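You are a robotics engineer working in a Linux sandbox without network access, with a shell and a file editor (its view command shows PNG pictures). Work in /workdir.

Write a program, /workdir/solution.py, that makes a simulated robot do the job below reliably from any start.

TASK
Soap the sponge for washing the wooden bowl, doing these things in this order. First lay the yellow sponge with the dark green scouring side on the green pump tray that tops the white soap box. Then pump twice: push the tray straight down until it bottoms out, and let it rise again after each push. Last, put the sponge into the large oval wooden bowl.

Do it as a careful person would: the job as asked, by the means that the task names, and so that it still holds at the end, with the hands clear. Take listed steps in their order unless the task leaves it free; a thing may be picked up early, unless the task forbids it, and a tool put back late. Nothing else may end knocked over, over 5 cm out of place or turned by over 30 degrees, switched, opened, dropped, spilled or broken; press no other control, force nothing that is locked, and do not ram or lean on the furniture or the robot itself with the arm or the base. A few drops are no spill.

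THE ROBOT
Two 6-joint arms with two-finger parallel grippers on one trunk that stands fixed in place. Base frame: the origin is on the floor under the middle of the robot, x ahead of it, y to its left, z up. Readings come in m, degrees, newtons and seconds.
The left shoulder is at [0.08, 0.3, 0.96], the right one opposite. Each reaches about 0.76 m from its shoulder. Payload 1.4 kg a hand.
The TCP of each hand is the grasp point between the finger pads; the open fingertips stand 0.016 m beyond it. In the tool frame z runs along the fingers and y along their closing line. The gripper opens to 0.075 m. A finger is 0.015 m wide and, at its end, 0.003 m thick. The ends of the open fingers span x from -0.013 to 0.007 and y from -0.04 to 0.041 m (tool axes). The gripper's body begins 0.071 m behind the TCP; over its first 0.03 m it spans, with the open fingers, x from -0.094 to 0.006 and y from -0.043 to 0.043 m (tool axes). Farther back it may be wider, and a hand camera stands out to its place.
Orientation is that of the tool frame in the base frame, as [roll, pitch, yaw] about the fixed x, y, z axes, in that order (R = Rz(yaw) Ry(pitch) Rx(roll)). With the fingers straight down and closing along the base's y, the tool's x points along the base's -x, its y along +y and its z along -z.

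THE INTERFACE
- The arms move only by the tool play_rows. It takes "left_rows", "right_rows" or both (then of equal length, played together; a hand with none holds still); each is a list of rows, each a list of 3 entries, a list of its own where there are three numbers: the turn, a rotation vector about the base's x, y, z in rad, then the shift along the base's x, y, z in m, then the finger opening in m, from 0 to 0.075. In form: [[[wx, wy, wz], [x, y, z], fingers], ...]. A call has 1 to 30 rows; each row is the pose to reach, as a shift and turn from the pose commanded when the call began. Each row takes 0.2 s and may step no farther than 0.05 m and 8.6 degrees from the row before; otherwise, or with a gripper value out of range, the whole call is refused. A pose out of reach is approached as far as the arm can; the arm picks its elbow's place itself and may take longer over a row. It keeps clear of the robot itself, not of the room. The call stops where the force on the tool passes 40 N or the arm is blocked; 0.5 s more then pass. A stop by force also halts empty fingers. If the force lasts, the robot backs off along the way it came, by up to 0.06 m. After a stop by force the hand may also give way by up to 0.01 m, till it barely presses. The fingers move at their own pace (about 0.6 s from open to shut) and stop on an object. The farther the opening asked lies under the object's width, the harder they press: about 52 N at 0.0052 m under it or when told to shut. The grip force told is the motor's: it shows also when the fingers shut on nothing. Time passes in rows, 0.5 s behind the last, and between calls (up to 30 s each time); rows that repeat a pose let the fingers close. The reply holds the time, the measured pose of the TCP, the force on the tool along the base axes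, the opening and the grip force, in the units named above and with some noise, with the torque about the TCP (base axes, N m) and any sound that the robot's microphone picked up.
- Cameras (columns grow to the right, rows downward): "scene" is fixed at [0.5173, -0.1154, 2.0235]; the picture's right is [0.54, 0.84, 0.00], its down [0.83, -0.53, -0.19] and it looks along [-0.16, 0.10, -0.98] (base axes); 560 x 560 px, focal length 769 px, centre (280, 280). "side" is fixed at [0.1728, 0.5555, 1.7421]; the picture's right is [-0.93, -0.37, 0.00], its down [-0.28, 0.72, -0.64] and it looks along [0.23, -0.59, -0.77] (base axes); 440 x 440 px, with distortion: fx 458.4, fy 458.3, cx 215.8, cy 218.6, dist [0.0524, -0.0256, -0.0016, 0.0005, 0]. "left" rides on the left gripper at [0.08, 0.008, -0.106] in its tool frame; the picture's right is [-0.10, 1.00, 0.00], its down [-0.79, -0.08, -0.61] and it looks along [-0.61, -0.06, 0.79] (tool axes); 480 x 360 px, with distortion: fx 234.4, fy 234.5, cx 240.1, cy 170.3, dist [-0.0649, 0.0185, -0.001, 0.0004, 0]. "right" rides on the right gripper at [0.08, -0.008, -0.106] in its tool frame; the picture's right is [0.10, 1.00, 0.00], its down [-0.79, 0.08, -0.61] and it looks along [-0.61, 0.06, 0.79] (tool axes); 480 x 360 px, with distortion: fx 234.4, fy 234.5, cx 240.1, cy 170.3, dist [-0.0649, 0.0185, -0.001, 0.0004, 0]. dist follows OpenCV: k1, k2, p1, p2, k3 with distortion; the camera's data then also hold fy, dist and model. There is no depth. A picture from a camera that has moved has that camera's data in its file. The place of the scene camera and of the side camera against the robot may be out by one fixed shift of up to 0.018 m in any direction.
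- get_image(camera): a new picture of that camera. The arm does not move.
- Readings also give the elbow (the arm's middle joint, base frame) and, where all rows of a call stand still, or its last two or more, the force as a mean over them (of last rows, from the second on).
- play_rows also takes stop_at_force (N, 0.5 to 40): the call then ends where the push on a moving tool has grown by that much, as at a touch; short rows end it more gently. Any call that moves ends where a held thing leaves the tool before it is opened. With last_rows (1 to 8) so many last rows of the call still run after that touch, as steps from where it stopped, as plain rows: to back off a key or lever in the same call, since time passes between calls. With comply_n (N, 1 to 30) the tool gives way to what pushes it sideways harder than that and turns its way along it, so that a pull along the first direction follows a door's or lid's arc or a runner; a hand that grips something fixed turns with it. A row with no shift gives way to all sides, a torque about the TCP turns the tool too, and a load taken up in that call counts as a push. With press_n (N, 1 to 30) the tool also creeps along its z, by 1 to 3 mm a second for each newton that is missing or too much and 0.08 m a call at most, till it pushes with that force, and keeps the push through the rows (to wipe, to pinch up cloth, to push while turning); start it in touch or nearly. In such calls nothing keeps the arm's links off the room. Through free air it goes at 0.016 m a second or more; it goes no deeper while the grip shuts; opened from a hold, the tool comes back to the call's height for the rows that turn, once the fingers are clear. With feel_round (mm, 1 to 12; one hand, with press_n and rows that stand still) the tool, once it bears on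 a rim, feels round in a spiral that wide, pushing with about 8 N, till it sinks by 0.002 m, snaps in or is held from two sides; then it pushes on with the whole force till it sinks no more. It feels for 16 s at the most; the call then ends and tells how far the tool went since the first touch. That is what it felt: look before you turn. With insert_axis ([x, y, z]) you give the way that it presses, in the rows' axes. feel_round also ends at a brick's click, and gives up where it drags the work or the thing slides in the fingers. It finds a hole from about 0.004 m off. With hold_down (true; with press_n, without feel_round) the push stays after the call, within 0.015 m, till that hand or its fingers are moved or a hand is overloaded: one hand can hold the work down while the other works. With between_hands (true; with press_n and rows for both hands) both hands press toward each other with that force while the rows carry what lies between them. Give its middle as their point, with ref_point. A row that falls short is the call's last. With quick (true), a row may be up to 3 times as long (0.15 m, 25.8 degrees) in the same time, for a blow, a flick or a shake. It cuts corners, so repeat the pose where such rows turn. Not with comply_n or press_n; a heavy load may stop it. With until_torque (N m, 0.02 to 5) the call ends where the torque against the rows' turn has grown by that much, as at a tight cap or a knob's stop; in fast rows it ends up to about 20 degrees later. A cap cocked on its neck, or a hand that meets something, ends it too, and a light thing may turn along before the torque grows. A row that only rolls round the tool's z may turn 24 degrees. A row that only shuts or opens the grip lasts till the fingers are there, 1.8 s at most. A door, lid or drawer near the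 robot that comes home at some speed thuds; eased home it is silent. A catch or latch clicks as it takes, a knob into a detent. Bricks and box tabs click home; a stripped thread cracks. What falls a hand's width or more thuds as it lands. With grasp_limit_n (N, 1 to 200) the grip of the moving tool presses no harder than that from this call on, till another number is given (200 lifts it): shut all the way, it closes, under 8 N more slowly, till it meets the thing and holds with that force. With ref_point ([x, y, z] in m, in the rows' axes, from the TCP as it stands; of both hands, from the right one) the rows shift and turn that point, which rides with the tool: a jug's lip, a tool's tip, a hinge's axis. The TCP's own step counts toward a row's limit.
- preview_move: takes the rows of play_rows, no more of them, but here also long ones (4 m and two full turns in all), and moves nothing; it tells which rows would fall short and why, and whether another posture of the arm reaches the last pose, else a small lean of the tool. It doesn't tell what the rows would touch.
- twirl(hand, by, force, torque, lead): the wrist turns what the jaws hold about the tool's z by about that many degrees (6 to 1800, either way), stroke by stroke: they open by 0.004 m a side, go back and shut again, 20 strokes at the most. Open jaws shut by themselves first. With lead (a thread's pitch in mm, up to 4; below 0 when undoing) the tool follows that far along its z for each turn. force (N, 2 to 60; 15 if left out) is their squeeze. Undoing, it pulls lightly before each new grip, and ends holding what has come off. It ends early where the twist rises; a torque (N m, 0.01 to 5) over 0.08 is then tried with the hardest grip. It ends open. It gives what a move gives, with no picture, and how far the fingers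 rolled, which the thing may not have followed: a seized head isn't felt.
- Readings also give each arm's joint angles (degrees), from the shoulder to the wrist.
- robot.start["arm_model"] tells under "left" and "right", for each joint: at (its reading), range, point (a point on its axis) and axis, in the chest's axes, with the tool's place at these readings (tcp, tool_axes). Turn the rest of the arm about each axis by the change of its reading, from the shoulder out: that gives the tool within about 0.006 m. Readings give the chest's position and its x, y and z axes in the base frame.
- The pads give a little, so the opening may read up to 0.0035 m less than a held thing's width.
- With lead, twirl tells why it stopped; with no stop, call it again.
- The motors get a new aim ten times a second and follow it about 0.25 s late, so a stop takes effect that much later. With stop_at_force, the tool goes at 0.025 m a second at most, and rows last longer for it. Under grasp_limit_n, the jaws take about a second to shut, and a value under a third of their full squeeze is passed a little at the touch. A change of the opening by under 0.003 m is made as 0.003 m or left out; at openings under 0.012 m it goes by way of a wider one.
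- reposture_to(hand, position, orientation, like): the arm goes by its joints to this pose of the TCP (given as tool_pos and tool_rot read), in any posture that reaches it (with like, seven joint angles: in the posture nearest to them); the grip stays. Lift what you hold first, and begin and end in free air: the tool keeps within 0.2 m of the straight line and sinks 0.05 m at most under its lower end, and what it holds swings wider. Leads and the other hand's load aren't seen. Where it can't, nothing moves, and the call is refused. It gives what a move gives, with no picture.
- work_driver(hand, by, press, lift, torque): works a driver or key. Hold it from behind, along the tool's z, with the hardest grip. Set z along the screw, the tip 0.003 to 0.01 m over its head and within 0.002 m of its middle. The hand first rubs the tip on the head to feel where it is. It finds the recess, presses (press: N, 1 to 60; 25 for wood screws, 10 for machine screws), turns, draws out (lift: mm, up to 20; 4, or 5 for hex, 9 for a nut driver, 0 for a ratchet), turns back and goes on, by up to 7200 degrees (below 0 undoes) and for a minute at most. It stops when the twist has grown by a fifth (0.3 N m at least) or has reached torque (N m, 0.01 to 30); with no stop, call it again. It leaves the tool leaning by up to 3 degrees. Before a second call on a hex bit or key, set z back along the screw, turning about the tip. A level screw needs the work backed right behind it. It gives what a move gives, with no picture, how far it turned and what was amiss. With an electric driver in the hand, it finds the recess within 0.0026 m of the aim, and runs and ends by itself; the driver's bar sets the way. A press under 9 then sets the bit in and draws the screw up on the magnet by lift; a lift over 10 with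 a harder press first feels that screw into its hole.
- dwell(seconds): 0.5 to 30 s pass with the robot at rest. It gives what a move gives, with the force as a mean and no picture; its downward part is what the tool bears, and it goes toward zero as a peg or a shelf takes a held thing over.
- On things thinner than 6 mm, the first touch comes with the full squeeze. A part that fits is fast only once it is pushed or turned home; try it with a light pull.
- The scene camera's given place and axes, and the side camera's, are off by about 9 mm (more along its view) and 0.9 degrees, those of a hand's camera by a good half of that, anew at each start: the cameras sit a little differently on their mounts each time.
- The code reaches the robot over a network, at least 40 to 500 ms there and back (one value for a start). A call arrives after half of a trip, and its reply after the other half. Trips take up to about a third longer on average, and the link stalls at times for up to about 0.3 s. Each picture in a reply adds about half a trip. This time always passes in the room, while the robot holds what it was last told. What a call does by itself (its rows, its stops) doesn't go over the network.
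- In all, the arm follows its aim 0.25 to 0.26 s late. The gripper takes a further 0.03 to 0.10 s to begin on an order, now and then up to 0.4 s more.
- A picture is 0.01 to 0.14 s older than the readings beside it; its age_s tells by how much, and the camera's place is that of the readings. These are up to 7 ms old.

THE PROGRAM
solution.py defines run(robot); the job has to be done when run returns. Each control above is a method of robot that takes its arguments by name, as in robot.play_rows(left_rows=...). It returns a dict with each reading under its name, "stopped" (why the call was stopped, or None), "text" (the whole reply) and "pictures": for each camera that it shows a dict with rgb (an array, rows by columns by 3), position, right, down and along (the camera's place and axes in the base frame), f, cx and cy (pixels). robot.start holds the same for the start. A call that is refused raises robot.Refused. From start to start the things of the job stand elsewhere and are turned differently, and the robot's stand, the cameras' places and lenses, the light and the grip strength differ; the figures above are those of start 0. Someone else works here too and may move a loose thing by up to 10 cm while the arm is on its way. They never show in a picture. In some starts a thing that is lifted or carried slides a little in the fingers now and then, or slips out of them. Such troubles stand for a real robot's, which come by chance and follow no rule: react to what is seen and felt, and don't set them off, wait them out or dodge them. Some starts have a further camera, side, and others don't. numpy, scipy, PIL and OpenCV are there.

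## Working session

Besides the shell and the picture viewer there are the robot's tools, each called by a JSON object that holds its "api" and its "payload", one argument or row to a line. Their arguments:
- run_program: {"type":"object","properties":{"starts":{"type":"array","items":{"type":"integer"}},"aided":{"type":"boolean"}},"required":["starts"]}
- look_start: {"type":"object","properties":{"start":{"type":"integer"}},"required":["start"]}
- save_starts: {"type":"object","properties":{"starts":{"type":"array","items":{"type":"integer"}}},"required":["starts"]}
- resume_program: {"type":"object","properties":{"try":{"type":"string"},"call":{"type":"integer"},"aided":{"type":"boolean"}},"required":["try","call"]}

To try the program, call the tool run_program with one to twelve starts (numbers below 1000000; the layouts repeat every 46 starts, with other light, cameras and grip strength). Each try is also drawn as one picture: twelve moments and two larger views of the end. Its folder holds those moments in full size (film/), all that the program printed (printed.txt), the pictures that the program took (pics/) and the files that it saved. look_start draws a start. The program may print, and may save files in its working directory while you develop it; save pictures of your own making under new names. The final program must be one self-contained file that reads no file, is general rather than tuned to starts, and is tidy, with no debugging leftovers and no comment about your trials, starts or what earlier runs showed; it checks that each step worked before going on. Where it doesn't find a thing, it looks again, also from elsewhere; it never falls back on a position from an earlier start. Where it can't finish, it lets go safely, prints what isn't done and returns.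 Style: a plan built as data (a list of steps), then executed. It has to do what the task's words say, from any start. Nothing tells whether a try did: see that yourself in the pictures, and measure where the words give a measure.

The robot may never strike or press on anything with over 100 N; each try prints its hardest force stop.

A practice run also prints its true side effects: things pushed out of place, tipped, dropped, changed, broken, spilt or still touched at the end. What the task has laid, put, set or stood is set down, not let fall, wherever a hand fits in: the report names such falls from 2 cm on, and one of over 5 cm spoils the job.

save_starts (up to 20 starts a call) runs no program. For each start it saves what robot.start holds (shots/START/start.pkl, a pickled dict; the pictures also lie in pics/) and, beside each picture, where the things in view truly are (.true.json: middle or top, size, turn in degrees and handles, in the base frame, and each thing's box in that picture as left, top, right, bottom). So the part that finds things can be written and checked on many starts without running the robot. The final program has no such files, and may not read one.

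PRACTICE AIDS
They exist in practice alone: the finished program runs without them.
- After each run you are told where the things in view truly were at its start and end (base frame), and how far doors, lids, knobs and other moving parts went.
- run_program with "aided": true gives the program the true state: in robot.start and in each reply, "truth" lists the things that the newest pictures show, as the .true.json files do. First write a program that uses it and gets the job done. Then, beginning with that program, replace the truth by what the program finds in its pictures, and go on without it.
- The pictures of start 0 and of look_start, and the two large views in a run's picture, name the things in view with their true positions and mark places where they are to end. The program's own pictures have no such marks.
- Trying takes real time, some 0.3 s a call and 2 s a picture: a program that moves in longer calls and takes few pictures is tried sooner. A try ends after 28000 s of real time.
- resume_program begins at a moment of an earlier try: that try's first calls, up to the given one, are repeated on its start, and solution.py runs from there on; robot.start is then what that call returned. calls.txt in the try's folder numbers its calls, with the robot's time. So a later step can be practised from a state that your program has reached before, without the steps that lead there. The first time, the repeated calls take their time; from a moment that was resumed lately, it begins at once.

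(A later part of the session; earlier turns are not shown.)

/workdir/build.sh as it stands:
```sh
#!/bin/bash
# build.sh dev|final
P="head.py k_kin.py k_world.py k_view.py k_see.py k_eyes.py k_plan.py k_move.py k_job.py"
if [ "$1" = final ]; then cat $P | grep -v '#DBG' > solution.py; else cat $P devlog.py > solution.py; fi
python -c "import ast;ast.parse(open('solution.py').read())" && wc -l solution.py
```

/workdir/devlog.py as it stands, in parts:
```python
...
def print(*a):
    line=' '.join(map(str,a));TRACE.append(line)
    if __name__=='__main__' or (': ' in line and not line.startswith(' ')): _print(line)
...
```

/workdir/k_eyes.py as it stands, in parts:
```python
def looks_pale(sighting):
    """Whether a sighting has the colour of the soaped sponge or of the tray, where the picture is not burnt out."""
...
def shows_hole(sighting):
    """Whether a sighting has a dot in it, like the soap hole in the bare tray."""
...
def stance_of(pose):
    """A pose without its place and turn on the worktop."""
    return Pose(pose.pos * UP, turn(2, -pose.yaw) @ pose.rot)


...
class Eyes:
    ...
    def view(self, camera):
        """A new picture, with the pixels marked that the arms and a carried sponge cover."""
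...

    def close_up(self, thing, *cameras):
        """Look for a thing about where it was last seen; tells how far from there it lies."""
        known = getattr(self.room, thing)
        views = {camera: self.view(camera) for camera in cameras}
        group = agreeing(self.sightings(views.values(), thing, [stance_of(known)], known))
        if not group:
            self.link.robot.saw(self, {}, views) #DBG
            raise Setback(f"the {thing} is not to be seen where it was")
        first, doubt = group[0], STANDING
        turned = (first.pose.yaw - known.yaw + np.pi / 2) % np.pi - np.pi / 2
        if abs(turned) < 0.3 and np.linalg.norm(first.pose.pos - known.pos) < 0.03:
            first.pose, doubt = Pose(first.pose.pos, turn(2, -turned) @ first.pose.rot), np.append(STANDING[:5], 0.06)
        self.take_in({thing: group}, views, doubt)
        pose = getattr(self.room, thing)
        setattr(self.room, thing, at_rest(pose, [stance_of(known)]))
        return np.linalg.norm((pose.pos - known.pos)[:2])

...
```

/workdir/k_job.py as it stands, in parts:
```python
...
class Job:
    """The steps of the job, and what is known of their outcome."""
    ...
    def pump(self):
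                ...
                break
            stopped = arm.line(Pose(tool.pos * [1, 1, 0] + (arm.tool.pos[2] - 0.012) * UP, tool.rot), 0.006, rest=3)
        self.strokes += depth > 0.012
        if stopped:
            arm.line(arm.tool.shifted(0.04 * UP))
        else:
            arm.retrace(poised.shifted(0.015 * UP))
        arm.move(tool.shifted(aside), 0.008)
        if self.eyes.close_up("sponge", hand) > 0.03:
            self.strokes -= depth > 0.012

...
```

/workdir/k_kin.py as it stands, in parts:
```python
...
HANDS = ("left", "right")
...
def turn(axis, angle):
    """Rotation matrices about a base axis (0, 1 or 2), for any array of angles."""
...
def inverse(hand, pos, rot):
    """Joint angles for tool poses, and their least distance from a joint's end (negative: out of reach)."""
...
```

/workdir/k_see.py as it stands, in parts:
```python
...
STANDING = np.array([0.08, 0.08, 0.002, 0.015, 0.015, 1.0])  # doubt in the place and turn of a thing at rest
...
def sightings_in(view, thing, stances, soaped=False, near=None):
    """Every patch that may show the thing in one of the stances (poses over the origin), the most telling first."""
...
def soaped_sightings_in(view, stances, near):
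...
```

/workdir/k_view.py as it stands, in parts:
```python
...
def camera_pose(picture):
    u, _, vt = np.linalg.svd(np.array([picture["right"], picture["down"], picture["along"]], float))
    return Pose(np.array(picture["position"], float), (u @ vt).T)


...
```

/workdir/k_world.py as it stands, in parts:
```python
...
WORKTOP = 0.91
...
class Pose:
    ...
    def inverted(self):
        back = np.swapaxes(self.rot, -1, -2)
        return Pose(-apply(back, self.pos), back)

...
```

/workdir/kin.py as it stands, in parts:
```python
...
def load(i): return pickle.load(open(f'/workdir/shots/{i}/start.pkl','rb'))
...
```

View /workdir/runs/051_start312/film.png

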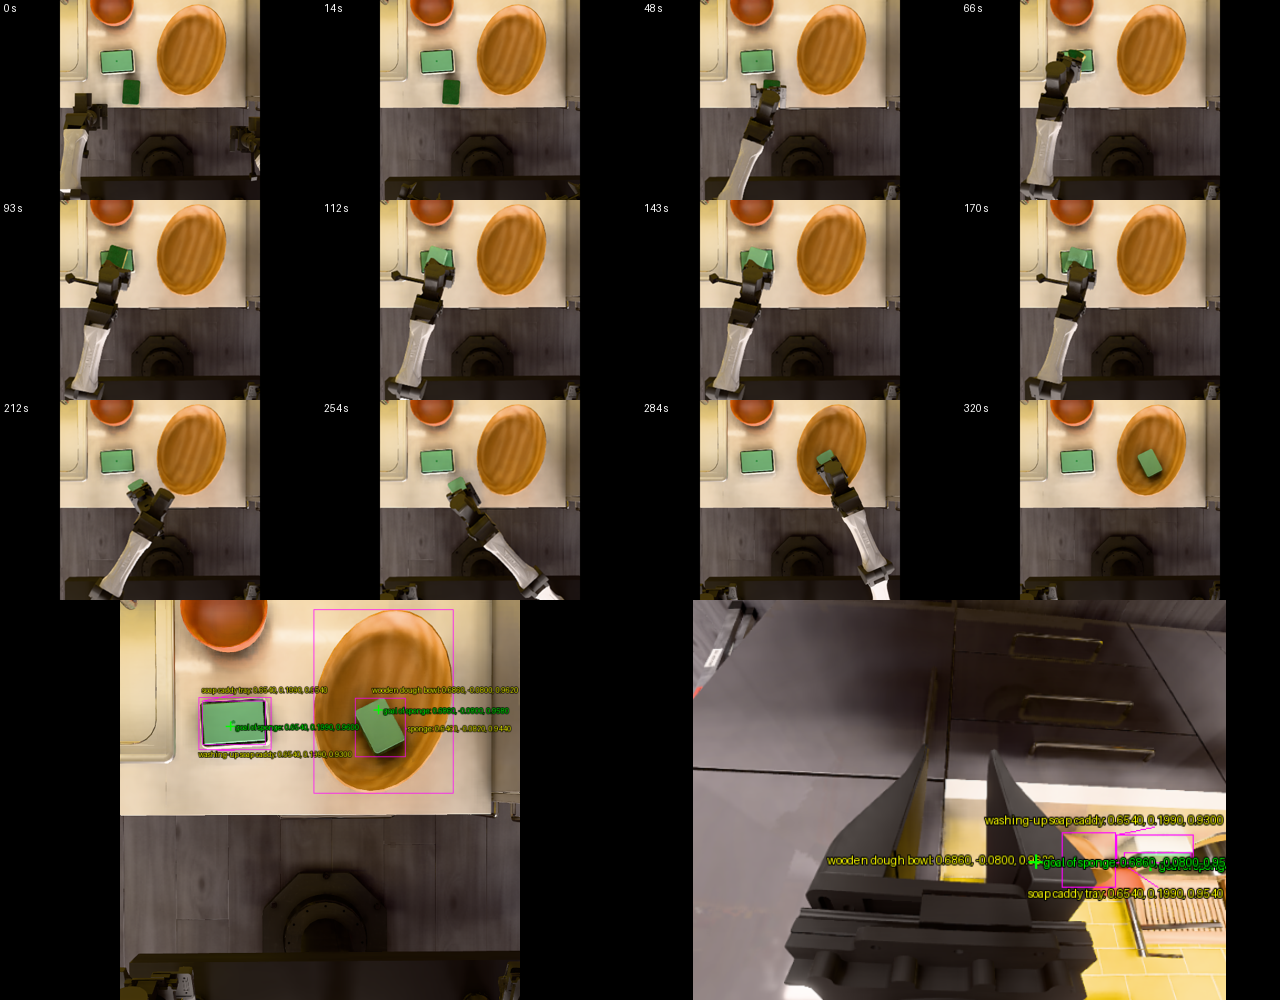

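```bash
cd /workdir && cat k_see.py && cat dat.py && ./build.sh dev
```

```text
# ---------------------------------------------------------------- finding things
def slab(size, middle=0.0):
    """Points on a block with rounded edges."""
    around, up = grid(np.radians([0, 45, 90]), np.radians([0, 45, 90]))
    radii = np.array([0.005, 0.005, 0.002])
    outward = np.column_stack([np.cos(up) * np.cos(around), np.cos(up) * np.sin(around), np.sin(up)])
    corner = size / 2 - radii + radii * outward
    signs = np.column_stack(grid([-1, 1], [-1, 1], [-1, 1]))
    return np.unique((signs[:, None] * corner).reshape(-1, 3).round(6), axis=0) + middle * UP


def bowl_shell():
    ring, angle = grid(np.arange(len(BOWL_OUTSIDE[0])), np.radians(np.arange(0, 360, 10)))
    reach, height = np.array(BOWL_OUTSIDE)[:, ring]
    return np.column_stack([reach * BOWL[0] / 2 * np.cos(angle), reach * BOWL[1] / 2 * np.sin(angle), height])


SHAPES = {"pad": slab(SPONGE * [1, 1, 0.25], SPONGE[2] * 0.375), "sponge": slab(SPONGE),
          "tray": slab(TRAY, BOX[2] - TRAY[2] / 2), "bowl": bowl_shell()}
STANDING = np.array([0.08, 0.08, 0.002, 0.015, 0.015, 1.0])  # doubt in the place and turn of a thing at rest
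LYING, ON_EDGE = Pose(SPONGE[2] / 2 * UP, np.eye(3)), Pose(SPONGE[1] / 2 * UP, turn(0, np.pi / 2))
LEANING = [Pose(0.042 * UP, turn(1, np.radians(slope))) for slope in (-42, 42)]
ON_WORKTOP = Pose(WORKTOP * UP, np.eye(3))
ON_TRAY = [way.shifted(BOX * UP) for way in (LYING, ON_EDGE)]
SPONGE_STANCES = [ON_WORKTOP @ way for way in [LYING, ON_EDGE, *ON_TRAY, *LEANING]]
SHOWN_BY = {"sponge": ("pad", "sponge"), "box": ("tray",), "bowl": ("bowl",)}


def masks(view, shape, soaped):
    """Masks, by several thresholds, in one of which the shape should stand out. Soap turns the sponge pale green."""
    green = view.coloured(70, 175, 0.15, 0.08)
    red = view.rgb[..., 0] / view.white
    if shape == "bowl":
        woods = ((44, 0.6, 0.4), (42, 0.5, 0.5), (39, 0.42, 0.6), (39, 0.66, 0.55))
        return [view.coloured(26, *limits) for limits in woods]
    if shape == "tray":
        return [green & (red > level) for level in (0.17, 0.26, 0.34)]
    if soaped:
        pale = view.rgb[..., 0] / (view.rgb[..., 1] + 1e-3)
        levels = (0.45, 0.56, 0.6, 0.64, 0.68, 0.72) if shape == "sponge" else ()
        return [green & (pale > level) & (red > 0.17) for level in levels]
    pads = [green & (red < level) for level in (0.2, 0.28, 0.4, 0.6)]
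    if shape == "pad":
        return pads
    return [pad | view.coloured(40, 100, sat, 0.2) for pad, sat in zip(pads, (0.45, 0.55, 0.5, 0.45))]


def opened(mask, width):
    return cv2.morphologyEx(mask.astype(np.uint8), cv2.MORPH_OPEN, np.ones((width, width), np.uint8))


def blobs(view, shape, soaped, rest, near):
    """Patches of the shape's colour over the worktop that have about its size; a carried sponge does not part them."""
    found = []
    size = np.ptp(SHAPES[shape], axis=0)
    for mask in masks(view, shape, soaped):
        mask = opened(mask & ~view.carried, 3 if view.tool is None else 5)
        _, parts, stats, _ = cv2.connectedComponentsWithStats(mask, connectivity=4)
        joined = cv2.connectedComponents(mask | view.carried, connectivity=4)[1]
        patches = [parts == label for label in np.flatnonzero(stats[:, cv2.CC_STAT_AREA] > 60)[1:]]
        parted = [patch for patch in patches if joined[patch][0] in joined[view.carried][:1]]
        for blob in patches + [a | b for a, b in itertools.combinations(parted, 2)]:
            area = blob.sum()
            height = rest + SHAPES[shape][:, 2].mean()
            place = view.on_level(np.argwhere(blob).mean(0)[::-1], height, near and near.pos)[0]
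            share = area * (view.depth(place) / view.focal[0]) ** 2 / (size[0] * size[1])
            if (0.04 < share < 3 and 0.2 < place[0] < 1.1 and -0.7 < place[1] < 0.6
                    and (near is None or np.linalg.norm((place - near.pos)[:2]) < 0.2)
                    and all(np.sum(blob ^ other) > 0.04 * area for other, _ in found)):
                found.append((blob, place))
    return found


@dataclass
class Sighting:
    """An outline in one picture that may be a thing's."""
    view: View
    thing: str
    shape: str
    edge: np.ndarray
    pose: Pose = None
    skew: Pose = None
    merit: float = 0.0

    @property
    def silhouette(self):
        return self.view.silhouette((self.skew @ self.pose).carry(SHAPES[self.shape]))


def adjust(sightings, guesses, doubt=STANDING):
    """Poses of the things and skews of the views that best explain the outlines, and what is left unexplained."""
    views = list({id(s.view): s.view for s in sightings}.values())

    def unpack(x):
        x = x[len(sightings):].reshape(-1, 6)
        poses = {name: Pose(guesses[name].pos + step[:3], spin_of(step[3:]) @ guesses[name].rot)
                 for name, step in zip(guesses, x * doubt)}
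        return poses, {id(view): view.skew(error) for view, error in zip(views, x[len(guesses):])}

    def residuals(x, slack):
        poses, skews = unpack(x)
        parts = [x]
        for s, halo in zip(sightings, x):
            corners = s.view.project_flat((skews[id(s.view)] @ poses[s.thing]).carry(SHAPES[s.shape]))
            off = (outside_by(corners, s.edge) + 1.5 * halo) / (0.8 + 0.006 * np.ptp(s.edge, axis=0).max()) / slack
            parts.append(np.sign(off) * np.sqrt(np.log1p(off ** 2) * 60 / max(len(off), 60)))
        return np.concatenate(parts)

    x = np.zeros(len(sightings) + 6 * (len(guesses) + len(views)))
    for slack in (20, 5, 1):
        x = least_squares(residuals, x, args=(slack,), ftol=3e-3 if slack > 1 else 1e-3, xtol=1e-3, max_nfev=20).x
    return *unpack(x), np.sum(residuals(x, 1) ** 2)


def fit_outline(sighting, blob, hidden, guess):
    """The sighting with the pose that suits its outline best, and its merit (0 to 1) in explaining the blob."""
    view = sighting.view
    poses, skews, unexplained = adjust([sighting], {sighting.thing: guess})
    fitted = replace(sighting, pose=poses[sighting.thing], skew=skews[id(view)])
    corners = (fitted.skew @ fitted.pose).carry(SHAPES[sighting.shape])
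    whole = view.silhouette(corners)
    overlap = np.sum(blob & whole) / np.sum(blob | (whole & ~hidden))
    flat = view.project_flat(corners).astype(np.float32)
    share = min(np.sum(blob) / cv2.contourArea(flat[hull_order(flat)]), 1)
    fitted.merit = overlap ** 3 * share ** 0.5 * np.exp(-unexplained / 100)
    if sighting.shape == "bowl":
        fitted.merit *= min(np.median(view.val[blob]) / view.white / 0.75, 1) ** 3
    return fitted


def sighting_of(view, thing, shape, blob):
    """The part of a blob's outline that is the thing's own edge, and the pixels that may hide the rest."""
    hidden = view.hidden & ~blob
    if shape == "tray":
        hidden |= view.coloured(40, 100, 0.5, 0.3)
    if shape == "bowl" and view.tool is None:
        hidden |= view.ahead > view.ahead[blob].max() - 0.012
    return Sighting(view, thing, shape, view.outline(blob, hidden)), hidden


def first_guess(sighting, place, stance):
    """The stance at this place, turned so that it comes nearest to the outline."""
    def miss(guess):
        corners = sighting.view.project_flat(guess.carry(SHAPES[sighting.shape]))
        return np.abs(outside_by(corners, sighting.edge)).mean()

    return min((Pose(place * [1, 1, 0], turn(2, yaw)) @ stance for yaw in np.radians(np.arange(0, 180, 15))), key=miss)


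def sightings_in(view, thing, stances, soaped=False, near=None):
    """Every patch that may show the thing in one of the stances (poses over the origin), the most telling first."""
    found = []
    for stance, shape in itertools.product(stances, SHOWN_BY[thing]):
        if shape == "pad" and stance.rot[2, 2] < 0.5:
            continue
        for blob, place in blobs(view, shape, soaped, stance.pos[2], near):
            sighting, hidden = sighting_of(view, thing, shape, blob)
            if len(sighting.edge) < 25:
                continue
            for guess in [first_guess(sighting, place, stance)] + ([] if near is None else [near]):
                fitted = fit_outline(sighting, blob, hidden, guess)
                if near is not None:
                    moved, turned = np.linalg.norm((fitted.pose.pos - near.pos)[:2]), fitted.pose.yaw - near.yaw
                    fitted.merit *= (0.8 + 0.2 * np.exp(-(moved / 0.01) ** 2)) * (1 - 0.4 * np.sin(turned) ** 2)
                found.append(fitted)
    return sorted(found, key=lambda s: -s.merit)


def contrast(view, likeness, pixels, across):
    """How clearly each of these outline pixels parts a thing's colours from others; NaN where it cannot be seen."""
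    inside, outside = (view.sample(likeness, pixels + side * across) for side in (-1, 1))
    seen = view.frames(pixels) & (~view.hides(pixels + across) | ((inside > 0.3) & ~view.carried.any()))
    return np.where(seen, np.clip((inside - outside) / 0.15, -1, 1) * np.minimum(inside / 0.45, 1), np.nan)


NUDGES = np.column_stack(grid(*[np.arange(-0.012, 0.0121, 0.0015)] * 3))


def nudge(view, shape, soaped, pose):
    """The small shift that lays the shape's outline best on the picture, and how well it then covers its colours."""
    likeness = view.mint if soaped and shape == "sponge" else np.mean(masks(view, shape, False), 0, dtype=np.float32)
    rim, normal = view.rim(pose.carry(SHAPES[shape]), 200)
    across = normal * np.minimum(0.003 * view.focal[0] / np.maximum(view.depth(rim), 0.02), 15)[:, None]
    seen = np.isfinite(contrast(view, likeness, view.project(rim)[None], across)[0]) & (view.depth(rim) > 0.02)
    if seen.sum() < 12:
        return np.zeros(3), 0.0
    pixels = view.project(rim[seen] + NUDGES[:, None])
    fits = np.nan_to_num(contrast(view, likeness, pixels, across[seen]), nan=0.4).mean(1)
    weights = np.exp(fits / 0.03 - np.sum((NUDGES / 0.008) ** 2, 1))
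    shift = weights @ NUDGES / weights.sum()
    parts = cv2.connectedComponents(opened((likeness > 0.3) & ~view.hidden, 5))[1]

    def overlap(lengthwise):
        whole = view.silhouette(pose.shifted(shift + lengthwise * pose.rot[:, 0]).carry(SHAPES[shape])) & ~view.hidden
        blob = np.isin(parts, parts[whole]) & (parts > 0)
        return np.sum(blob & whole) / max(np.sum(blob | whole), 1)

    shows_an_end = overlap(0) > max(overlap(-0.04), overlap(0.04)) + 0.05
    return shift, overlap(0) * shows_an_end


def soaped_sponge_near(view, guess):
    """Thresholds hardly part the soaped sponge from the tray, so its outline is tried out round a guessed pose."""
    rng = np.random.default_rng(0)
    best = guess[None]
    for scale, reach, count in ((1.0, 4.5, 30000), (0.4, 3.5, 6000), (0.2, 2.5, 4000), (0.1, 2.5, 3000)):
        steps = rng.normal(0, scale, (count, 6)) * [0.012, 0.012, 0.01, 0.04, 0.04, 0.09]
        parents = best[np.arange(count) % len(best.pos)]
        trials = Pose(parents.pos + steps[:, :3], spin_of(steps[:, 3:]) @ parents.rot)
        rim, normal = view.rim(best[0].carry(SHAPES["sponge"]), 60)
        pixels = view.project(trials.carry(best[0].local(rim)))
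        fits = np.nan_to_num(contrast(view, view.mint, pixels, reach * normal), nan=0.5).mean(1)
        best = trials[np.argsort(-fits)[:30]]
    blob = view.silhouette(best[0].carry(SHAPES["sponge"]))
    if fits.max() < 0.8 or blob.sum() < 500:
        return []
    hidden = view.hidden & (view.mint < 0.3)
    sighting = Sighting(view, "sponge", "sponge", view.outline(blob, hidden))
    if len(sighting.edge) <= 25:
        return []
    start = Pose(np.append(best.pos[0, :2], guess.pos[2]), turn(2, best[0].yaw - guess.yaw) @ guess.rot)
    return [replace(fit_outline(sighting, blob, hidden, start), merit=fits.max() ** 4)]


def soaped_sightings_in(view, stances, near):
    if near is None:
        return sightings_in(view, "sponge", stances, True)
    found = soaped_sponge_near(view, near)
    if not found:
        for rough in sightings_in(view, "sponge", stances, True, near)[:1]:
            found = soaped_sponge_near(view, rough.pose)
    return found


def alike(pose, other):
    """Whether two poses have about the same slant."""
    return abs(pose.rot[:, 2] @ other.rot[:, 2]) > 0.85


def agreeing(sightings):
    """Of one thing's sightings, the set from different views that tells the most about one place."""
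    def backing(anchor):
        best = {}
        for s in sightings:
            rays = np.array([anchor.pose.pos, (s.skew @ s.pose).pos]) - s.view.pos
            lengths = np.linalg.norm(rays, axis=1)
            apart = np.linalg.norm(rays[0] / lengths[0] - rays[1] / lengths[1])
            if (apart < 2.5 * s.view.doubt[3] + 0.05 / lengths[1] and abs(np.sin(s.pose.yaw - anchor.pose.yaw)) < 0.5
                    and abs(s.pose.pos[2] - anchor.pose.pos[2]) < 0.008 and alike(s.pose, anchor.pose)):
                best.setdefault(id(s.view), s)
        return [anchor] + [s for key, s in best.items() if key != id(anchor.view)]

    def weight(group):
        """Far to the right, a patch may well be a reflection."""
        mirrored = np.exp(-(max(-group[0].pose.pos[1] - 0.36, 0) / 0.1) ** 2)
        return sum(s.merit ** 2 for s in group) * mirrored * (1.0 if group[0].view.tool is None else 0.8)

    sightings = sorted((s for s in sightings if s.merit > 0.2), key=lambda s: -s.merit)
    return max(map(backing, sightings), key=weight, default=[])


def front_edge(view, behind):
    """Where the bright worktop ends towards the robot, searched for from a line that is known to lie on it."""
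    x = np.arange(behind + 0.03, 0.2, -0.005)
    points = np.column_stack(grid(x, np.linspace(-0.25, 0.15, 21), WORKTOP)).reshape(len(x), -1, 3)
    pixels = view.project(points)
    seen = view.frames(pixels) & ~view.hides(pixels)
    light = view.sample(view.val, pixels)
    bright = seen & (light > 0.6 * np.percentile(light[:6], 70))
    dark = np.sum(seen & ~bright, 1) > np.maximum(2 * bright.sum(1), 4)
    return x[dark.argmax()] if dark.any() else np.nan
import glob,pickle,numpy as np,cv2,builtins
src=''.join(l for f in "head.py k_kin.py k_world.py k_view.py k_see.py k_eyes.py k_plan.py k_move.py k_job.py".split() for l in open(f) if '#DBG' not in l)
exec(compile(src,'sol','exec'))
np.set_printoptions(precision=0,suppress=True,linewidth=200)
def items(pat='*'):
    for f in sorted(glob.glob(f'data/{pat}.pkl')):
        for e in pickle.load(open(f,'rb')): yield e
def view_of(e):
    v=View(e['pic'],Pose(*e['cam']),Pose(*e['vtool']));v.hidden=e['hidden'].copy();return v
def tile(ims,n,w=240):
    ims=[cv2.resize(i,(w,w*i.shape[0]//i.shape[1]),interpolation=cv2.INTER_AREA) for i in ims];ims+=[ims[0]*0]*(-len(ims)%n)
    cv2.imwrite('view/a.png',np.vstack([np.hstack(ims[k:k+n]) for k in range(0,len(ims),n)]))
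def draw(e,v,poses,text=''):
    im=np.array(e['pic']['rgb'],np.uint8)[:,:,::-1].copy()
    for p,c in zip(poses,[(255,0,255),(255,255,0),(0,0,255)]):
        if p is not None: cv2.polylines(im,[v.project(v.rim(p.carry(SHAPES['sponge']))[0]).round().astype(np.int32)],True,c,1,cv2.LINE_AA)
    im=im[:250,70:410];cv2.putText(im,'%s:%d %s'%(e['run'][9:],e['idx'],text),(3,244),0,0.7,(255,255,255),2);return im
1830 solution.py
```

{"api": "run_program", "payload": {
  "starts": [312],
  "aided": true
}}

```text
start 312: the program ran to its end; ended at 293 s after 157 calls; force stops 0; side effects: none; picture: runs/052_start312/film.png
truly, at the start (base frame, m): sponge middle [0.536, 0.146, 0.926]; washing-up soap caddy middle [0.654, 0.199, 0.93], turned 94.0 degrees; soap caddy tray middle [0.654, 0.199, 0.954], slid to -0.0 (shut 0.0, open 0.008); wooden dough bowl middle [0.687, -0.08, 0.962], turned 163.0 degrees; sink cupboard right door middle [0.509, 0.451, 0.512], turned to 0.0 degrees (shut 0.0, open 105.0)
truly, at the end (base frame, m): sponge middle [0.64, -0.072, 0.944]; washing-up soap caddy middle [0.654, 0.199, 0.93], turned 94.0 degrees; soap caddy tray middle [0.654, 0.199, 0.954], slid to -0.0 (shut 0.0, open 0.008); wooden dough bowl middle [0.687, -0.08, 0.962], turned 163.0 degrees
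truly, parts that move: soap caddy tray slides from 0 (shut) to 8 (open) mm: -0 at the start, -0 to 8 on the way, -0 at the end; sink cupboard right door turns from 0 (shut) to 105 (open) degrees: 0 at the start, 0 to 0 on the way, 0 at the end; linen top drawer slides from 0 (shut) to 430 (open) mm: 0 at the start, 0 to 0 on the way, 0 at the end; kitchen tap lever turns from 0 (shut) to 48 (open) degrees: -0 at the start, -0 to -0 on the way, -0 at the end
Done: the sponge is soaped and lies in the bowl.
tray peaks [8.0, 8.0, 2.9]
```

```bash
cd /workdir && cp old/v25/solution.py solution.py; sed -n '/release l/,/put the sponge/p' runs/052_start312/trace.txt | cut -c1-160 | head -60; cat k_view.py
```

```text
  44 release l g8.4 32mm true-believed [ 4 -1 -2] top 22 at [0.658 0.205 0.983]
  46 glance sponge 0.42 [  0   8 -10]
  leg 0: out 0 side 0.0
  leg 8: out 4 side -0.2
  50 glance sponge 0.42 [  2   7 -10]
  leg 16: out 8 side -1.4
  leg 24: out 22 side -0.1
  leg 33: out 35 side 0.6
  leg 45: out 41 side 1.1
  leg 60: out 73 side -2.0
  caught 0
  58 saw sponge 0.54 d[3 1 0] -0° mis z4 [3 4 0]
== 60 #48 pump the first time
  63 saw sponge 0.75 d[0 2 1] 0° mis z8 [0 1 0]
  push left tilt 41: 20.0 mm 6.5 N 0.008
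  push left tilt 41: 21.6 mm 7.3 N 0.008
  push left tilt 41: 22.6 mm 6.0 N 0.008
  push left tilt 41: 24.8 mm 6.6 N 0.008
  push left tilt 41: 27.9 mm 7.8 N 0.008
  76 saw sponge 0.81 d[0 3 1] 0° mis z10 [2 1 0] S
== 78 #63 pump the second time
  80 saw sponge 0.99 d[-1  3  1] 0° mis z11 [3 0 0] S
  push left tilt 45: 20.3 mm 1.0 N 0.0069
  push left tilt 45: 25.3 mm 3.5 N 0.008
  push left tilt 45: 27.4 mm 2.9 N 0.008
  push left tilt 45: 28.9 mm 5.5 N 0.008
  93 saw sponge 0.99 d[0 4 1] 0° mis z10 [2 1 0] S
== 95 #77 put the sponge into the bowl
  122 release l g7.2 34mm true-believed [ 2  2 -9] top 24 at [0.543 0.113 0.933]
  124 glance sponge 0.71 [2 1 1]
  leg 0: out -0 side 0.0
  leg 8: out 4 side 1.0
  128 glance sponge 0.72 [1 0 2]
  leg 16: out 15 side 0.2
  leg 24: out 23 side -0.2
  leg 33: out 30 side -0.2
  leg 45: out 49 side -0.5
  leg 60: out 63 side 0.2
  caught 0
  136 saw sponge 1.00 d[-2 -2  0] 0° mis z9 [0 1 0] S
fetch right 10.5 40.0 -0.026 relay left 17.9
  141 saw sponge 1.00 d[-3  4  0] 0° mis z11 [ 0 -1  0] S
  off [12.  8. 22.] 1.0
  144 saw sponge 1.00 d[-3  5  0] 0° mis z12 [ 0 -1  0] S
  off [2. 2. 0.] 1.0
  147 glance sponge 0.97 [0 0 0]
  lateral -0.1
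  150 before g0.0 off [ 1.1 -1.2 -0.3] [0.541 0.112 0.926]
  151 before g5.1 off [ 0.3 -1.8  0.4] [0.542 0.114 0.926]
  153 gripped r g8.9 33mm true-believed [ 5 -6 -4] top 20 at [0.542 0.114 0.933]
  155 lifted r g8.5 33mm true-believed [ 5 -5 -5] top 20 at [0.532 0.105 0.95 ]
  157 vantage r g9.1 33mm true-believed [ 3 -1  0] top 25 at [ 0.544 -0.167  1.125]
  160 saw bowl 0.74/0.58/0.36 d[-3  0  0] -0° mis z5 [-1 -3  0] S
bowl [3.3] drop 5 [24. 54. 36. 52.  7. -3.] [ 0.635 -0.069  0.948] [-0.078 -0.084  0.993]
  164 saw bowl 0.60/0.56 d[-1  1  0] 0° S
  168 saw bowl 0.44/0.38 d[ 1 -1  0] -0° S
  174 saw bowl 0.40/0.32 d[ 2 -2  0] -0° S
  176 release r g8.8 33mm true-believed [ 1 -3 -7] top 22 at [ 0.637 -0.071  0.946]
  left [-0.032 -0.008  0.062] 0.0322 0.0
  in bowl right 64.3


# ---------------------------------------------------------------- pictures
def spin_of(vec):
    return Rotation.from_rotvec(vec).as_matrix()


def hull_order(pixels):
    return cv2.convexHull(pixels.astype(np.float32), returnPoints=False)[:, 0]


def outside_by(corners, pixels):
    """Signed distance of pixels from the convex hull of the corners."""
    ring = corners[hull_order(corners)]
    edges = np.roll(ring, -1, 0) - ring
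    normals = edges[:, ::-1] * [1, -1] / np.maximum(np.linalg.norm(edges, axis=1, keepdims=True), 1e-9)
    return (pixels @ normals.T - np.sum(ring * normals, 1)).max(1)


def camera_pose(picture):
    u, _, vt = np.linalg.svd(np.array([picture["right"], picture["down"], picture["along"]], float))
    return Pose(np.array(picture["position"], float), (u @ vt).T)


class View:
    """A picture with its camera. Pixels are 'flat' once the lens distortion is taken out."""

    def __init__(self, picture, camera, tool=None):
        self.pos, self.axes = camera.pos, camera.rot.T
        self.focal = np.array([picture["f"], picture.get("fy", picture["f"])], float)
        self.centre = np.array([picture["cx"], picture["cy"]], float)
        self.dist = np.array(picture.get("dist", np.zeros(5)), float)
        self.rgb = cv2.GaussianBlur(np.asarray(picture["rgb"], np.float32) / 255, (0, 0), 0.8)
        self.hue, self.sat, self.val = np.moveaxis(cv2.cvtColor(self.rgb, cv2.COLOR_RGB2HSV), -1, 0)
        self.white = max(np.percentile(self.val, 92), 0.5)
        self.hidden = np.zeros(self.val.shape, bool)
        self.carried = np.zeros(self.val.shape, bool)
        self.tool = tool
        self.pivot = self.pos if tool is None else tool.pos
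        self.doubt = np.repeat([0.007, 0.011] if tool is None else [0.007, 0.05], 3)

    def skew(self, error):
        """What a pose error of the camera, in units of its doubt, does to the world that it sees."""
        shift, rot = error[:3] * self.doubt[:3], spin_of(error[3:] * self.doubt[3:])
        return Pose(self.pivot - rot @ self.pivot + shift, rot)

    def depth(self, points):
        return (points - self.pos) @ self.axes[2]

    def project_flat(self, points):
        local = (points - self.pos) @ self.axes.T
        return local[..., :2] / np.maximum(local[..., 2:], 0.02) * self.focal + self.centre

    def project(self, points):
        x, y = np.moveaxis(np.clip((self.project_flat(points) - self.centre) / self.focal, -1.6, 1.6), -1, 0)
        k1, k2, p1, p2, k3 = self.dist
        r2 = x * x + y * y
        gain = 1 + r2 * (k1 + r2 * (k2 + r2 * k3))
        bent = [x * gain + 2 * p1 * x * y + p2 * (r2 + 2 * x * x), y * gain + p1 * (r2 + 2 * y * y) + 2 * p2 * x * y]
        return np.stack(bent, -1) * self.focal + self.centre

    def flatten(self, pixels):
        matrix = np.array([[self.focal[0], 0, self.centre[0]], [0, self.focal[1], self.centre[1]], [0, 0, 1]])
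        pixels = np.asarray(pixels, float).reshape(-1, 1, 2)
        return cv2.undistortPoints(pixels, matrix, self.dist, P=matrix).reshape(-1, 2)

    def on_level(self, pixels, height, near=None):
        """Where the rays through these pixels meet a level plane; rays that only graze it end beside the point near."""
        xy = (self.flatten(pixels) - self.centre) / self.focal
        rays = np.column_stack([xy, np.ones(len(xy))]) @ self.axes
        rays /= np.linalg.norm(rays, axis=1, keepdims=True)
        fall, pull = np.minimum(rays[:, 2], -0.05), 0.0 if near is None else 0.03
        beside = 0.0 if near is None else rays @ (near - self.pos)
        return self.pos + rays * (((height - self.pos[2]) * fall + pull * beside) / (fall ** 2 + pull))[:, None]

    def ahead(self):
        """For each pixel, how far ahead of the robot it lies at the height of the bowl's rim."""
        rows, columns = np.indices(self.val.shape).reshape(2, -1)
        return self.on_level(np.column_stack([columns, rows]), WORKTOP + BOWL[2])[:, 0].reshape(self.val.shape)

    def mint(self):
        """How much each pixel looks like the soaped sponge, which is a paler and lighter green than the tray.
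        Where the picture is burnt out, a trace of green is enough."""
        red, green = self.rgb[..., 0], self.rgb[..., 1]
        tint = self.sat / np.interp(green, [0.93, 0.99], [0.08, 0.025])
        greenness = np.interp(self.hue, [65, 90, 155, 180], [0, 1, 1, 0]) * np.interp(tint, [1, 2.25], [0, 1])
        paleness = np.interp(red / (green + 1e-3), [0.35, 0.75], [0, 1])
        return (greenness * paleness * np.sqrt(red / self.white)).astype(np.float32)

    def frames(self, pixels):
        return np.all((pixels > 0) & (pixels < self.val.shape[::-1]), -1)

    def hides(self, pixels):
        return self.sample(self.hidden.astype(np.float32), pixels) > 0

    def sample(self, image, pixels):
        pixels = np.asarray(pixels, np.float32)
        return cv2.remap(image, pixels[..., 0], pixels[..., 1], cv2.INTER_LINEAR, borderMode=cv2.BORDER_REPLICATE)

    def rim(self, points, count=100):
        """Points spread evenly along the outline that a convex body shows, and their outward normals in the picture."""
        ring = points[hull_order(self.project_flat(points))]
        ring = np.vstack([ring, ring[:1]])
        run = np.append(0, np.cumsum(np.linalg.norm(np.diff(self.project_flat(ring), axis=0), axis=1)))
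        rim = np.column_stack([np.interp(np.arange(count) * run[-1] / count, run, axis) for axis in ring.T])
        along = np.roll(self.project(rim), -1, 0) - np.roll(self.project(rim), 1, 0)
        return rim, along[:, ::-1] * [1, -1] / np.maximum(np.linalg.norm(along, axis=1, keepdims=True), 1e-9)

    def silhouette(self, points):
        mask = np.zeros(self.val.shape, np.uint8)
        cv2.fillPoly(mask, [np.round(self.project(self.rim(points)[0]) * 8).astype(np.int32)], 1, shift=3)
        return mask > 0

    def covered_by(self, centres, radii):
        mask = np.zeros(self.val.shape, np.uint8)
        for pixel, radius, depth in zip(self.project(centres), radii, self.depth(centres)):
            if depth > 1.2 * radius:
                cv2.circle(mask, np.round(pixel).astype(int).tolist(), int(self.focal[0] * radius / depth), 1, -1)
        return mask > 0

    def outline(self, blob, hidden, most=120):
        """Flat pixels on a convex blob's edge, save for dents and what borders on the frame or on hidden pixels."""
        contours = cv2.findContours(blob.astype(np.uint8), cv2.RETR_EXTERNAL, cv2.CHAIN_APPROX_NONE)[0]
        contour = np.vstack([c[:, 0] for c in contours]).astype(float)
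        along = np.roll(contour, -4, 0) - np.roll(contour, 4, 0)
        normal = along[:, ::-1] * [-1, 1] / np.maximum(np.linalg.norm(along, axis=1, keepdims=True), 1e-9)
        steps = np.arange(-2.5, 3.1, 0.5)
        colours = self.sample(self.rgb, contour[:, None] + normal[:, None] * steps[:, None])
        slope = np.linalg.norm(np.diff(colours, axis=1), axis=2) ** 3 + 1e-12
        edge = contour + normal * (slope @ (steps[:-1] + 0.25) / slope.sum(1))[:, None]
        keep = np.all((contour > 2) & (contour < np.array(blob.shape[::-1]) - 3), 1)
        keep &= outside_by(contour, contour) > -2.5
        keep &= self.sample(hidden.astype(np.float32), (contour + 4 * normal)[None])[0] < 0.5
        edge = edge[keep]
        return self.flatten(edge[:: max(1, len(edge) // most)]) if len(edge) else edge

    def coloured(self, hue_from, hue_to, sat, val):
        return (self.hue > hue_from) & (self.hue < hue_to) & (self.sat > sat) & (self.val > val * self.white)


MOUNT_SHIFTS = np.column_stack(grid(*[np.arange(-0.015, 0.0151, 0.00125)] * 3))


def fingertip_fit(view):
    """How well each shift of a hand camera on its mount lays the open fingertips on edges in its picture."""
    light = np.sqrt(view.val)
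    score = np.zeros(len(MOUNT_SHIFTS))
    for side in (-1, 1):
        ends = [(x, side * (OPEN / 2 + 0.0005 + y), z) for z, xs, thick in FINGER_END for x in xs for y in (0, thick)]
        rim, normal = view.rim(view.tool.carry(np.array(ends)), 60)
        tip = view.tool.local(rim)[:, 2] > -0.012
        pixels = view.project(rim[tip] - (MOUNT_SHIFTS @ view.tool.rot.T)[:, None])
        step = view.sample(light, pixels + 1.5 * normal[tip]) - view.sample(light, pixels - 1.5 * normal[tip])
        score += np.clip(step, -0.05, 0.3).mean(1)
    return score
```

```bash
cd /workdir && cat > replay_pump.py <<'EOF'
from dat import *
import json,sys
def pic(d,n):
    j=json.load(open(f'runs/{d}/pics/{n}.json'));j['rgb']=cv2.imread(f'runs/{d}/pics/{n}.png')[...,::-1].copy();return j
L=pickle.load(open('runs/052_start312/log.pkl','rb'))
class R: start=L[0][2]
job=Job(R);eyes,room=job.eyes,job.room;link=eyes.link;link.state=dict(link.state)
T={}
for n,k,r in L[:64]:
    for t in r.get('truth',[]): T[t['name']]=t
c=np.array(T['sponge']['corners']);e=c[1]-c[0];f=c[2]-c[1];e=e if np.linalg.norm(e[:2])>np.linalg.norm(f[:2]) else f
room.sponge=Pose(np.array(T['sponge']['centre']),turn(2,np.arctan2(e[1],e[0])));room.box=Pose(np.array([0.654,0.199,WORKTOP]),turn(2,np.radians(94)))
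def setup(p,gap):
    tool=camera_pose(p)@eyes.mount['left'].inverted();q=np.degrees(inverse('left',tool.pos,tool.rot)[0])
    link.state.update({'left_tool_pos':tool.pos,'left_tool_rot':Rotation.from_matrix(tool.rot).as_euler('xyz',degrees=True),'left_finger_gap':gap,'left_joint angles':[-q[0],q[1],0,q[2],q[3],90-q[4],-q[5]]});link.picture=lambda c:p
    return tool,q
for n in ['016','022','025','042','046','053']:
    setup(pic('051_start312',n+'_left'),0.075);eyes.view('left')
ims=[]
for n in ['054','057','072','075','092','096','113']:
    p=pic('051_start312',n+'_left');tool,q=setup(p,0.075 if n=='054' else 0.0)
    v=eyes.view('left');known=room.sponge
    dry=[s for s in sightings_in(v,'sponge',[stance_of(known)],near=known)];so=soaped_sightings_in(v,[stance_of(known)],known)
    print(n,'tool',1000*tool.pos,'q',q,'dry',[(s.shape,round(s.merit,2),bool(looks_pale(s))) for s in dry[:5]],'soaped',[(round(s.merit,2),bool(looks_pale(s)),bool(shows_hole(s))) for s in so])
    m=eyes.close_up('sponge','left');print('    moved %.0f'%(1000*m),1000*room.sponge.pos,np.degrees(room.sponge.yaw).round(),'soaped',eyes.soaped,'mis',1000*room.misread['left'].pos)
EOF
export OMP_NUM_THREADS=1; python replay_pump.py
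```

```text
054 tool [ 629.  207. 1047.] q [-8. 39. 47. 46.  5.  6.] dry [('pad', np.float64(0.43), False), ('sponge', np.float64(0.06), False), ('sponge', np.float64(0.06), False), ('sponge', np.float64(0.06), False), ('sponge', np.float64(0.06), False)] soaped []
    moved 4 [655. 202. 973.] 165.0 soaped False mis [-0.  0.  7.]
057 tool [ 638.  219. 1054.] q [-13.  37.  53.  48.  -3.  88.] dry [('pad', np.float64(0.72), False), ('pad', np.float64(0.72), False), ('pad', np.float64(0.69), False), ('pad', np.float64(0.69), False), ('sponge', np.float64(0.15), False)] soaped []
    moved 4 [659. 204. 973.] 163.0 soaped False mis [ 0.  0. 10.]
072 tool [ 640.  220. 1052.] q [-13.  37.  53.  48.  -3.  88.] dry [('sponge', np.float64(0.11), False), ('pad', np.float64(0.08), False), ('sponge', np.float64(0.06), False), ('pad', np.float64(0.06), False), ('sponge', np.float64(0.01), False)] soaped [(np.float32(0.61), True, False)]
    moved 5 [654. 203. 973.] 164.0 soaped True mis [-0.  0.  9.]
075 tool [ 639.  220. 1050.] q [-13.  35.  58.  43.  -3.  88.] dry [('sponge', np.float64(0.12), False), ('pad', np.float64(0.09), True), ('pad', np.float64(0.07), False), ('sponge', np.float64(0.07), False), ('pad', np.float64(0.03), False)] soaped [(np.float32(0.57), True, False)]
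    moved 2 [656. 203. 973.] 163.0 soaped True mis [-0.  0.  9.]
092 tool [ 634.  218. 1049.] q [-13.  34.  60.  43.  -3.  87.] dry [('sponge', np.float64(0.12), True), ('pad', np.float64(0.08), False), ('pad', np.float64(0.06), False), ('sponge', np.float64(0.05), False), ('sponge', np.float64(0.01), False)] soaped [(np.float32(0.69), True, False)]
    moved 4 [652. 204. 973.] 164.0 soaped True mis [-0.  0.  9.]
096 tool [ 631.  221. 1050.] q [-13.  38.  51.  52.  -3.  87.] dry [('sponge', np.float64(0.13), True), ('pad', np.float64(0.09), False), ('pad', np.float64(0.06), False), ('sponge', np.float64(0.06), False), ('pad', np.float64(0.01), True)] soaped [(np.float32(0.64), True, False)]
    moved 4 [648. 203. 973.] 164.0 soaped True mis [0. 0. 9.]
113 tool [ 631.  218. 1049.] q [-13.  38.  50.  53.  -3.  87.] dry [('sponge', np.float64(0.12), False), ('pad', np.float64(0.1), False), ('sponge', np.float64(0.06), False), ('pad', np.float64(0.06), False), ('pad', np.float64(0.03), False)] soaped [(np.float32(0.62), True, False)]
    moved 2 [648. 205. 973.] 164.0 soaped True mis [0. 0. 9.]
```

```bash
cd /workdir && python - <<'EOF'
import glob,re,numpy as np
rows=[]
for f in sorted(glob.glob('runs/0[2-5]*/trace.txt')):
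    t=open(f).read().split('\n');k=[i for i,l in enumerate(t) if l.startswith('  push')]
    if not k: continue
    post=[l for l in t[k[0]:] if ' saw' in l][:2]
    pre=[l for l in t[:k[0]] if ' saw' in l][-1]
    m=lambda l:(float(re.search(r'sponge (\d\.\d\d)',l).group(1)) if re.search(r'sponge (\d\.\d\d)',l) else 0,l.endswith(' S'))
    rows.append((f[5:-10],m(pre),[m(l) for l in post]))
print(len(rows),np.percentile([r[2][0][0] for r in rows],[0,2,5,10,25,50]))
for r in rows:
    if r[2][0][0]<0.7 or not r[2][0][1] or r[1][1] or r[1][0]<0.5: print(r)
EOF
```

```text
106 [0.47   0.631  0.6625 0.76   0.81   0.91  ]
('022_start60', (0.82, True), [(0.64, True), (0.55, True)])
('022_start67', (0.44, False), [(0.83, True), (0.79, True)])
('028_start77', (0.73, False), [(0.67, True), (0.64, True)])
('028_start80', (0.83, False), [(0.63, True), (0.72, True)])
('028_start81', (0.41, False), [(0.83, True), (0.84, True)])
('028_start82', (0.61, False), [(0.67, True), (0.58, True)])
('034_start80', (0.82, False), [(0.47, False), (0.99, True)])
('043_start80', (0.82, False), [(0.52, False), (0.8, True)])
('044_start80', (0.82, False), [(0.65, True), (0.89, True)])
('049_start80', (0.83, False), [(0.66, True), (0.67, True)])
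```

```bash
cd /workdir && python - <<'EOF'
s=open('k_eyes.py').read()
a='''    def close_up(self, thing, *cameras):
        """Look for a thing about where it was last seen; tells how far from there it lies."""
'''
b='''    def close_up(self, thing, *cameras, pumped=False):
        """Look for a thing about where it was last seen; tells how far from there it lies.
        Right after a stroke of the pump, a pale sponge counts as soaped even if its outline is poor."""
'''
assert a in s; s=s.replace(a,b)
a='''        first, doubt = group[0], STANDING
'''
b='''        first, doubt = group[0], STANDING
        self.soaped = self.soaped or (pumped and looks_pale(first))
'''
assert a in s; s=s.replace(a,b)
open('k_eyes.py','w').write(s)
s=open('k_job.py').read()
a='''        if self.eyes.close_up("sponge", hand) > 0.03:
'''
b='''        if self.eyes.close_up("sponge", hand, pumped=True) > 0.03:
'''
assert a in s; s=s.replace(a,b)
open('k_job.py','w').write(s)
EOF
python - <<'EOF'
import glob,re,numpy as np
fin=[];first=[]
for f in sorted(glob.glob('/workdir/runs/0[3-5]*/trace.txt')):
    t=open(f).read().split('\n');cur=[]
    for l in t+['']:
        m=re.match(r'  push \w+ tilt (\d+): (-?[\d.]+) mm (-?[\d.]+) N (\S+)',l)
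        if m: cur.append((float(m[2]),float(m[3]),float(m[4]) if m[4]!='None' else np.nan))
        elif cur:
            bott=[k for k,c in enumerate(cur) if c[2]>=0.0078]
            fin.append((cur[-1][0],cur[-1][1],cur[-1][2]*1000,len(cur),len(cur)-1-bott[0] if bott else -1,f[14:-10]));cur=[]
a=np.array([x[:5] for x in fin],float);print(len(a));print(np.nanpercentile(a,[0,1,5,50,95,100],axis=0).round(1))
for x in sorted(fin)[:5]: print(x)
print([x for x in fin if x[4]<=0])
EOF
```

```text
148
[[12.4 -2.3  3.4  1.   0. ]
 [18.9  0.9  5.6  1.5  0.5]
 [24.4  4.8  8.   2.   1. ]
 [28.1  8.   8.   4.   3. ]
 [32.4 11.5  8.   6.   5. ]
 [33.7 14.8  8.   7.   6. ]]
(12.4, -2.3, 3.4, 7, 4, '036_start115')
(15.3, -0.9, 3.5, 6, 4, '036_start115')
(23.0, 12.1, 8.0, 2, 1, '044_start80')
(23.8, 13.3, 8.0, 4, 3, '043_start80')
(24.1, 10.2, 8.0, 5, 4, '035_start102')
[(24.9, 9.2, 8.0, 1, 0, '034_start83'), (27.1, 7.4, 8.0, 1, 0, '034_start95')]
```

```bash
cd /workdir && cat > replay_soap.py <<'EOF'
# all shut-finger pictures of the aided logs: would the look after a stroke call the sponge soaped?
from dat import *
import sys
res={False:[0,0],True:[0,0]}
for d in sorted(sum([glob.glob(f'runs/{p}') for p in sys.argv[1:]],[])):
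    try: L=pickle.load(open(d+'/log.pkl','rb'))
    except Exception: continue
    if 'truth' not in L[0][2]: continue
    class R: start=L[0][2]
    job=Job(R);eyes,room=job.eyes,job.room;link=eyes.link;T={};step='';pushed=False;done=0
    for i,(n,k,r) in enumerate(L):
        if n=='mark': step=k[0]
        for t in r.get('truth',[]): T[t['name']]=t
        if n=='play_rows': link.state=r
        if step.startswith('pump') and T.get('soap caddy tray',{}).get('now',0)>0.007: pushed=True
        if n!='get_image' or k['camera'] not in HANDS: continue
        h=k['camera'];link.picture=lambda c:r['pictures'][c]
        if not(step=='pump the first time' and link.state[h+'_finger_gap']<0.008):
            if link.state[h+'_finger_gap']>0.073 and not pushed: eyes.view(h)
            continue
        c=np.array(T['sponge']['corners']);e=c[1]-c[0];f=c[2]-c[1];e=e if np.linalg.norm(e[:2])>np.linalg.norm(f[:2]) else f
        room.sponge=Pose(np.array(T['sponge']['centre']),turn(2,np.arctan2(e[1],e[0])));eyes.soaped=False
        try: m=eyes.close_up('sponge',h,pumped=True)
        except Setback: m=np.nan
        res[pushed][int(bool(eyes.soaped))]+=1
        if bool(eyes.soaped)!=pushed or not m<0.03: print(d,i,'pushed',pushed,'soaped',eyes.soaped,m,flush=True)
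        if pushed: break
print('dry: [not soaped, soaped]',res[False],' wet:',res[True])
EOF
export OMP_NUM_THREADS=1; (timeout 500 python replay_soap.py '028*' '034*' '035*' > r1.txt &  timeout 500 python replay_soap.py '036*' '04*' '05*' > r2.txt; wait); cat r1.txt r2.txt
```

```text
runs/034_start80 127 pushed True soaped True 0.030316937277018063
dry: [not soaped, soaped] [35, 0]  wet: [0, 35]
dry: [not soaped, soaped] [49, 0]  wet: [0, 49]
```

```bash
cd /workdir && ./build.sh final && awk 'length>120' solution.py; grep -n "link.robot\.\|DBG\|truth" solution.py; mkdir -p old/v26 && cp solution.py k_*.py old/v26/ ; diff old/v25/solution.py solution.py; wc -l solution.py; python -c "import ast;ast.parse(open('solution.py').read())"
```

```text
1740 solution.py
850,851c850,852
<     def close_up(self, thing, *cameras):
<         """Look for a thing about where it was last seen; tells how far from there it lies."""
---
>     def close_up(self, thing, *cameras, pumped=False):
>         """Look for a thing about where it was last seen; tells how far from there it lies.
>         Right after a stroke of the pump, a pale sponge counts as soaped even if its outline is poor."""
857a859
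>         self.soaped = self.soaped or (pumped and looks_pale(first))
1621c1623
<         if self.eyes.close_up("sponge", hand) > 0.03:
---
>         if self.eyes.close_up("sponge", hand, pumped=True) > 0.03:
1740 solution.py
```

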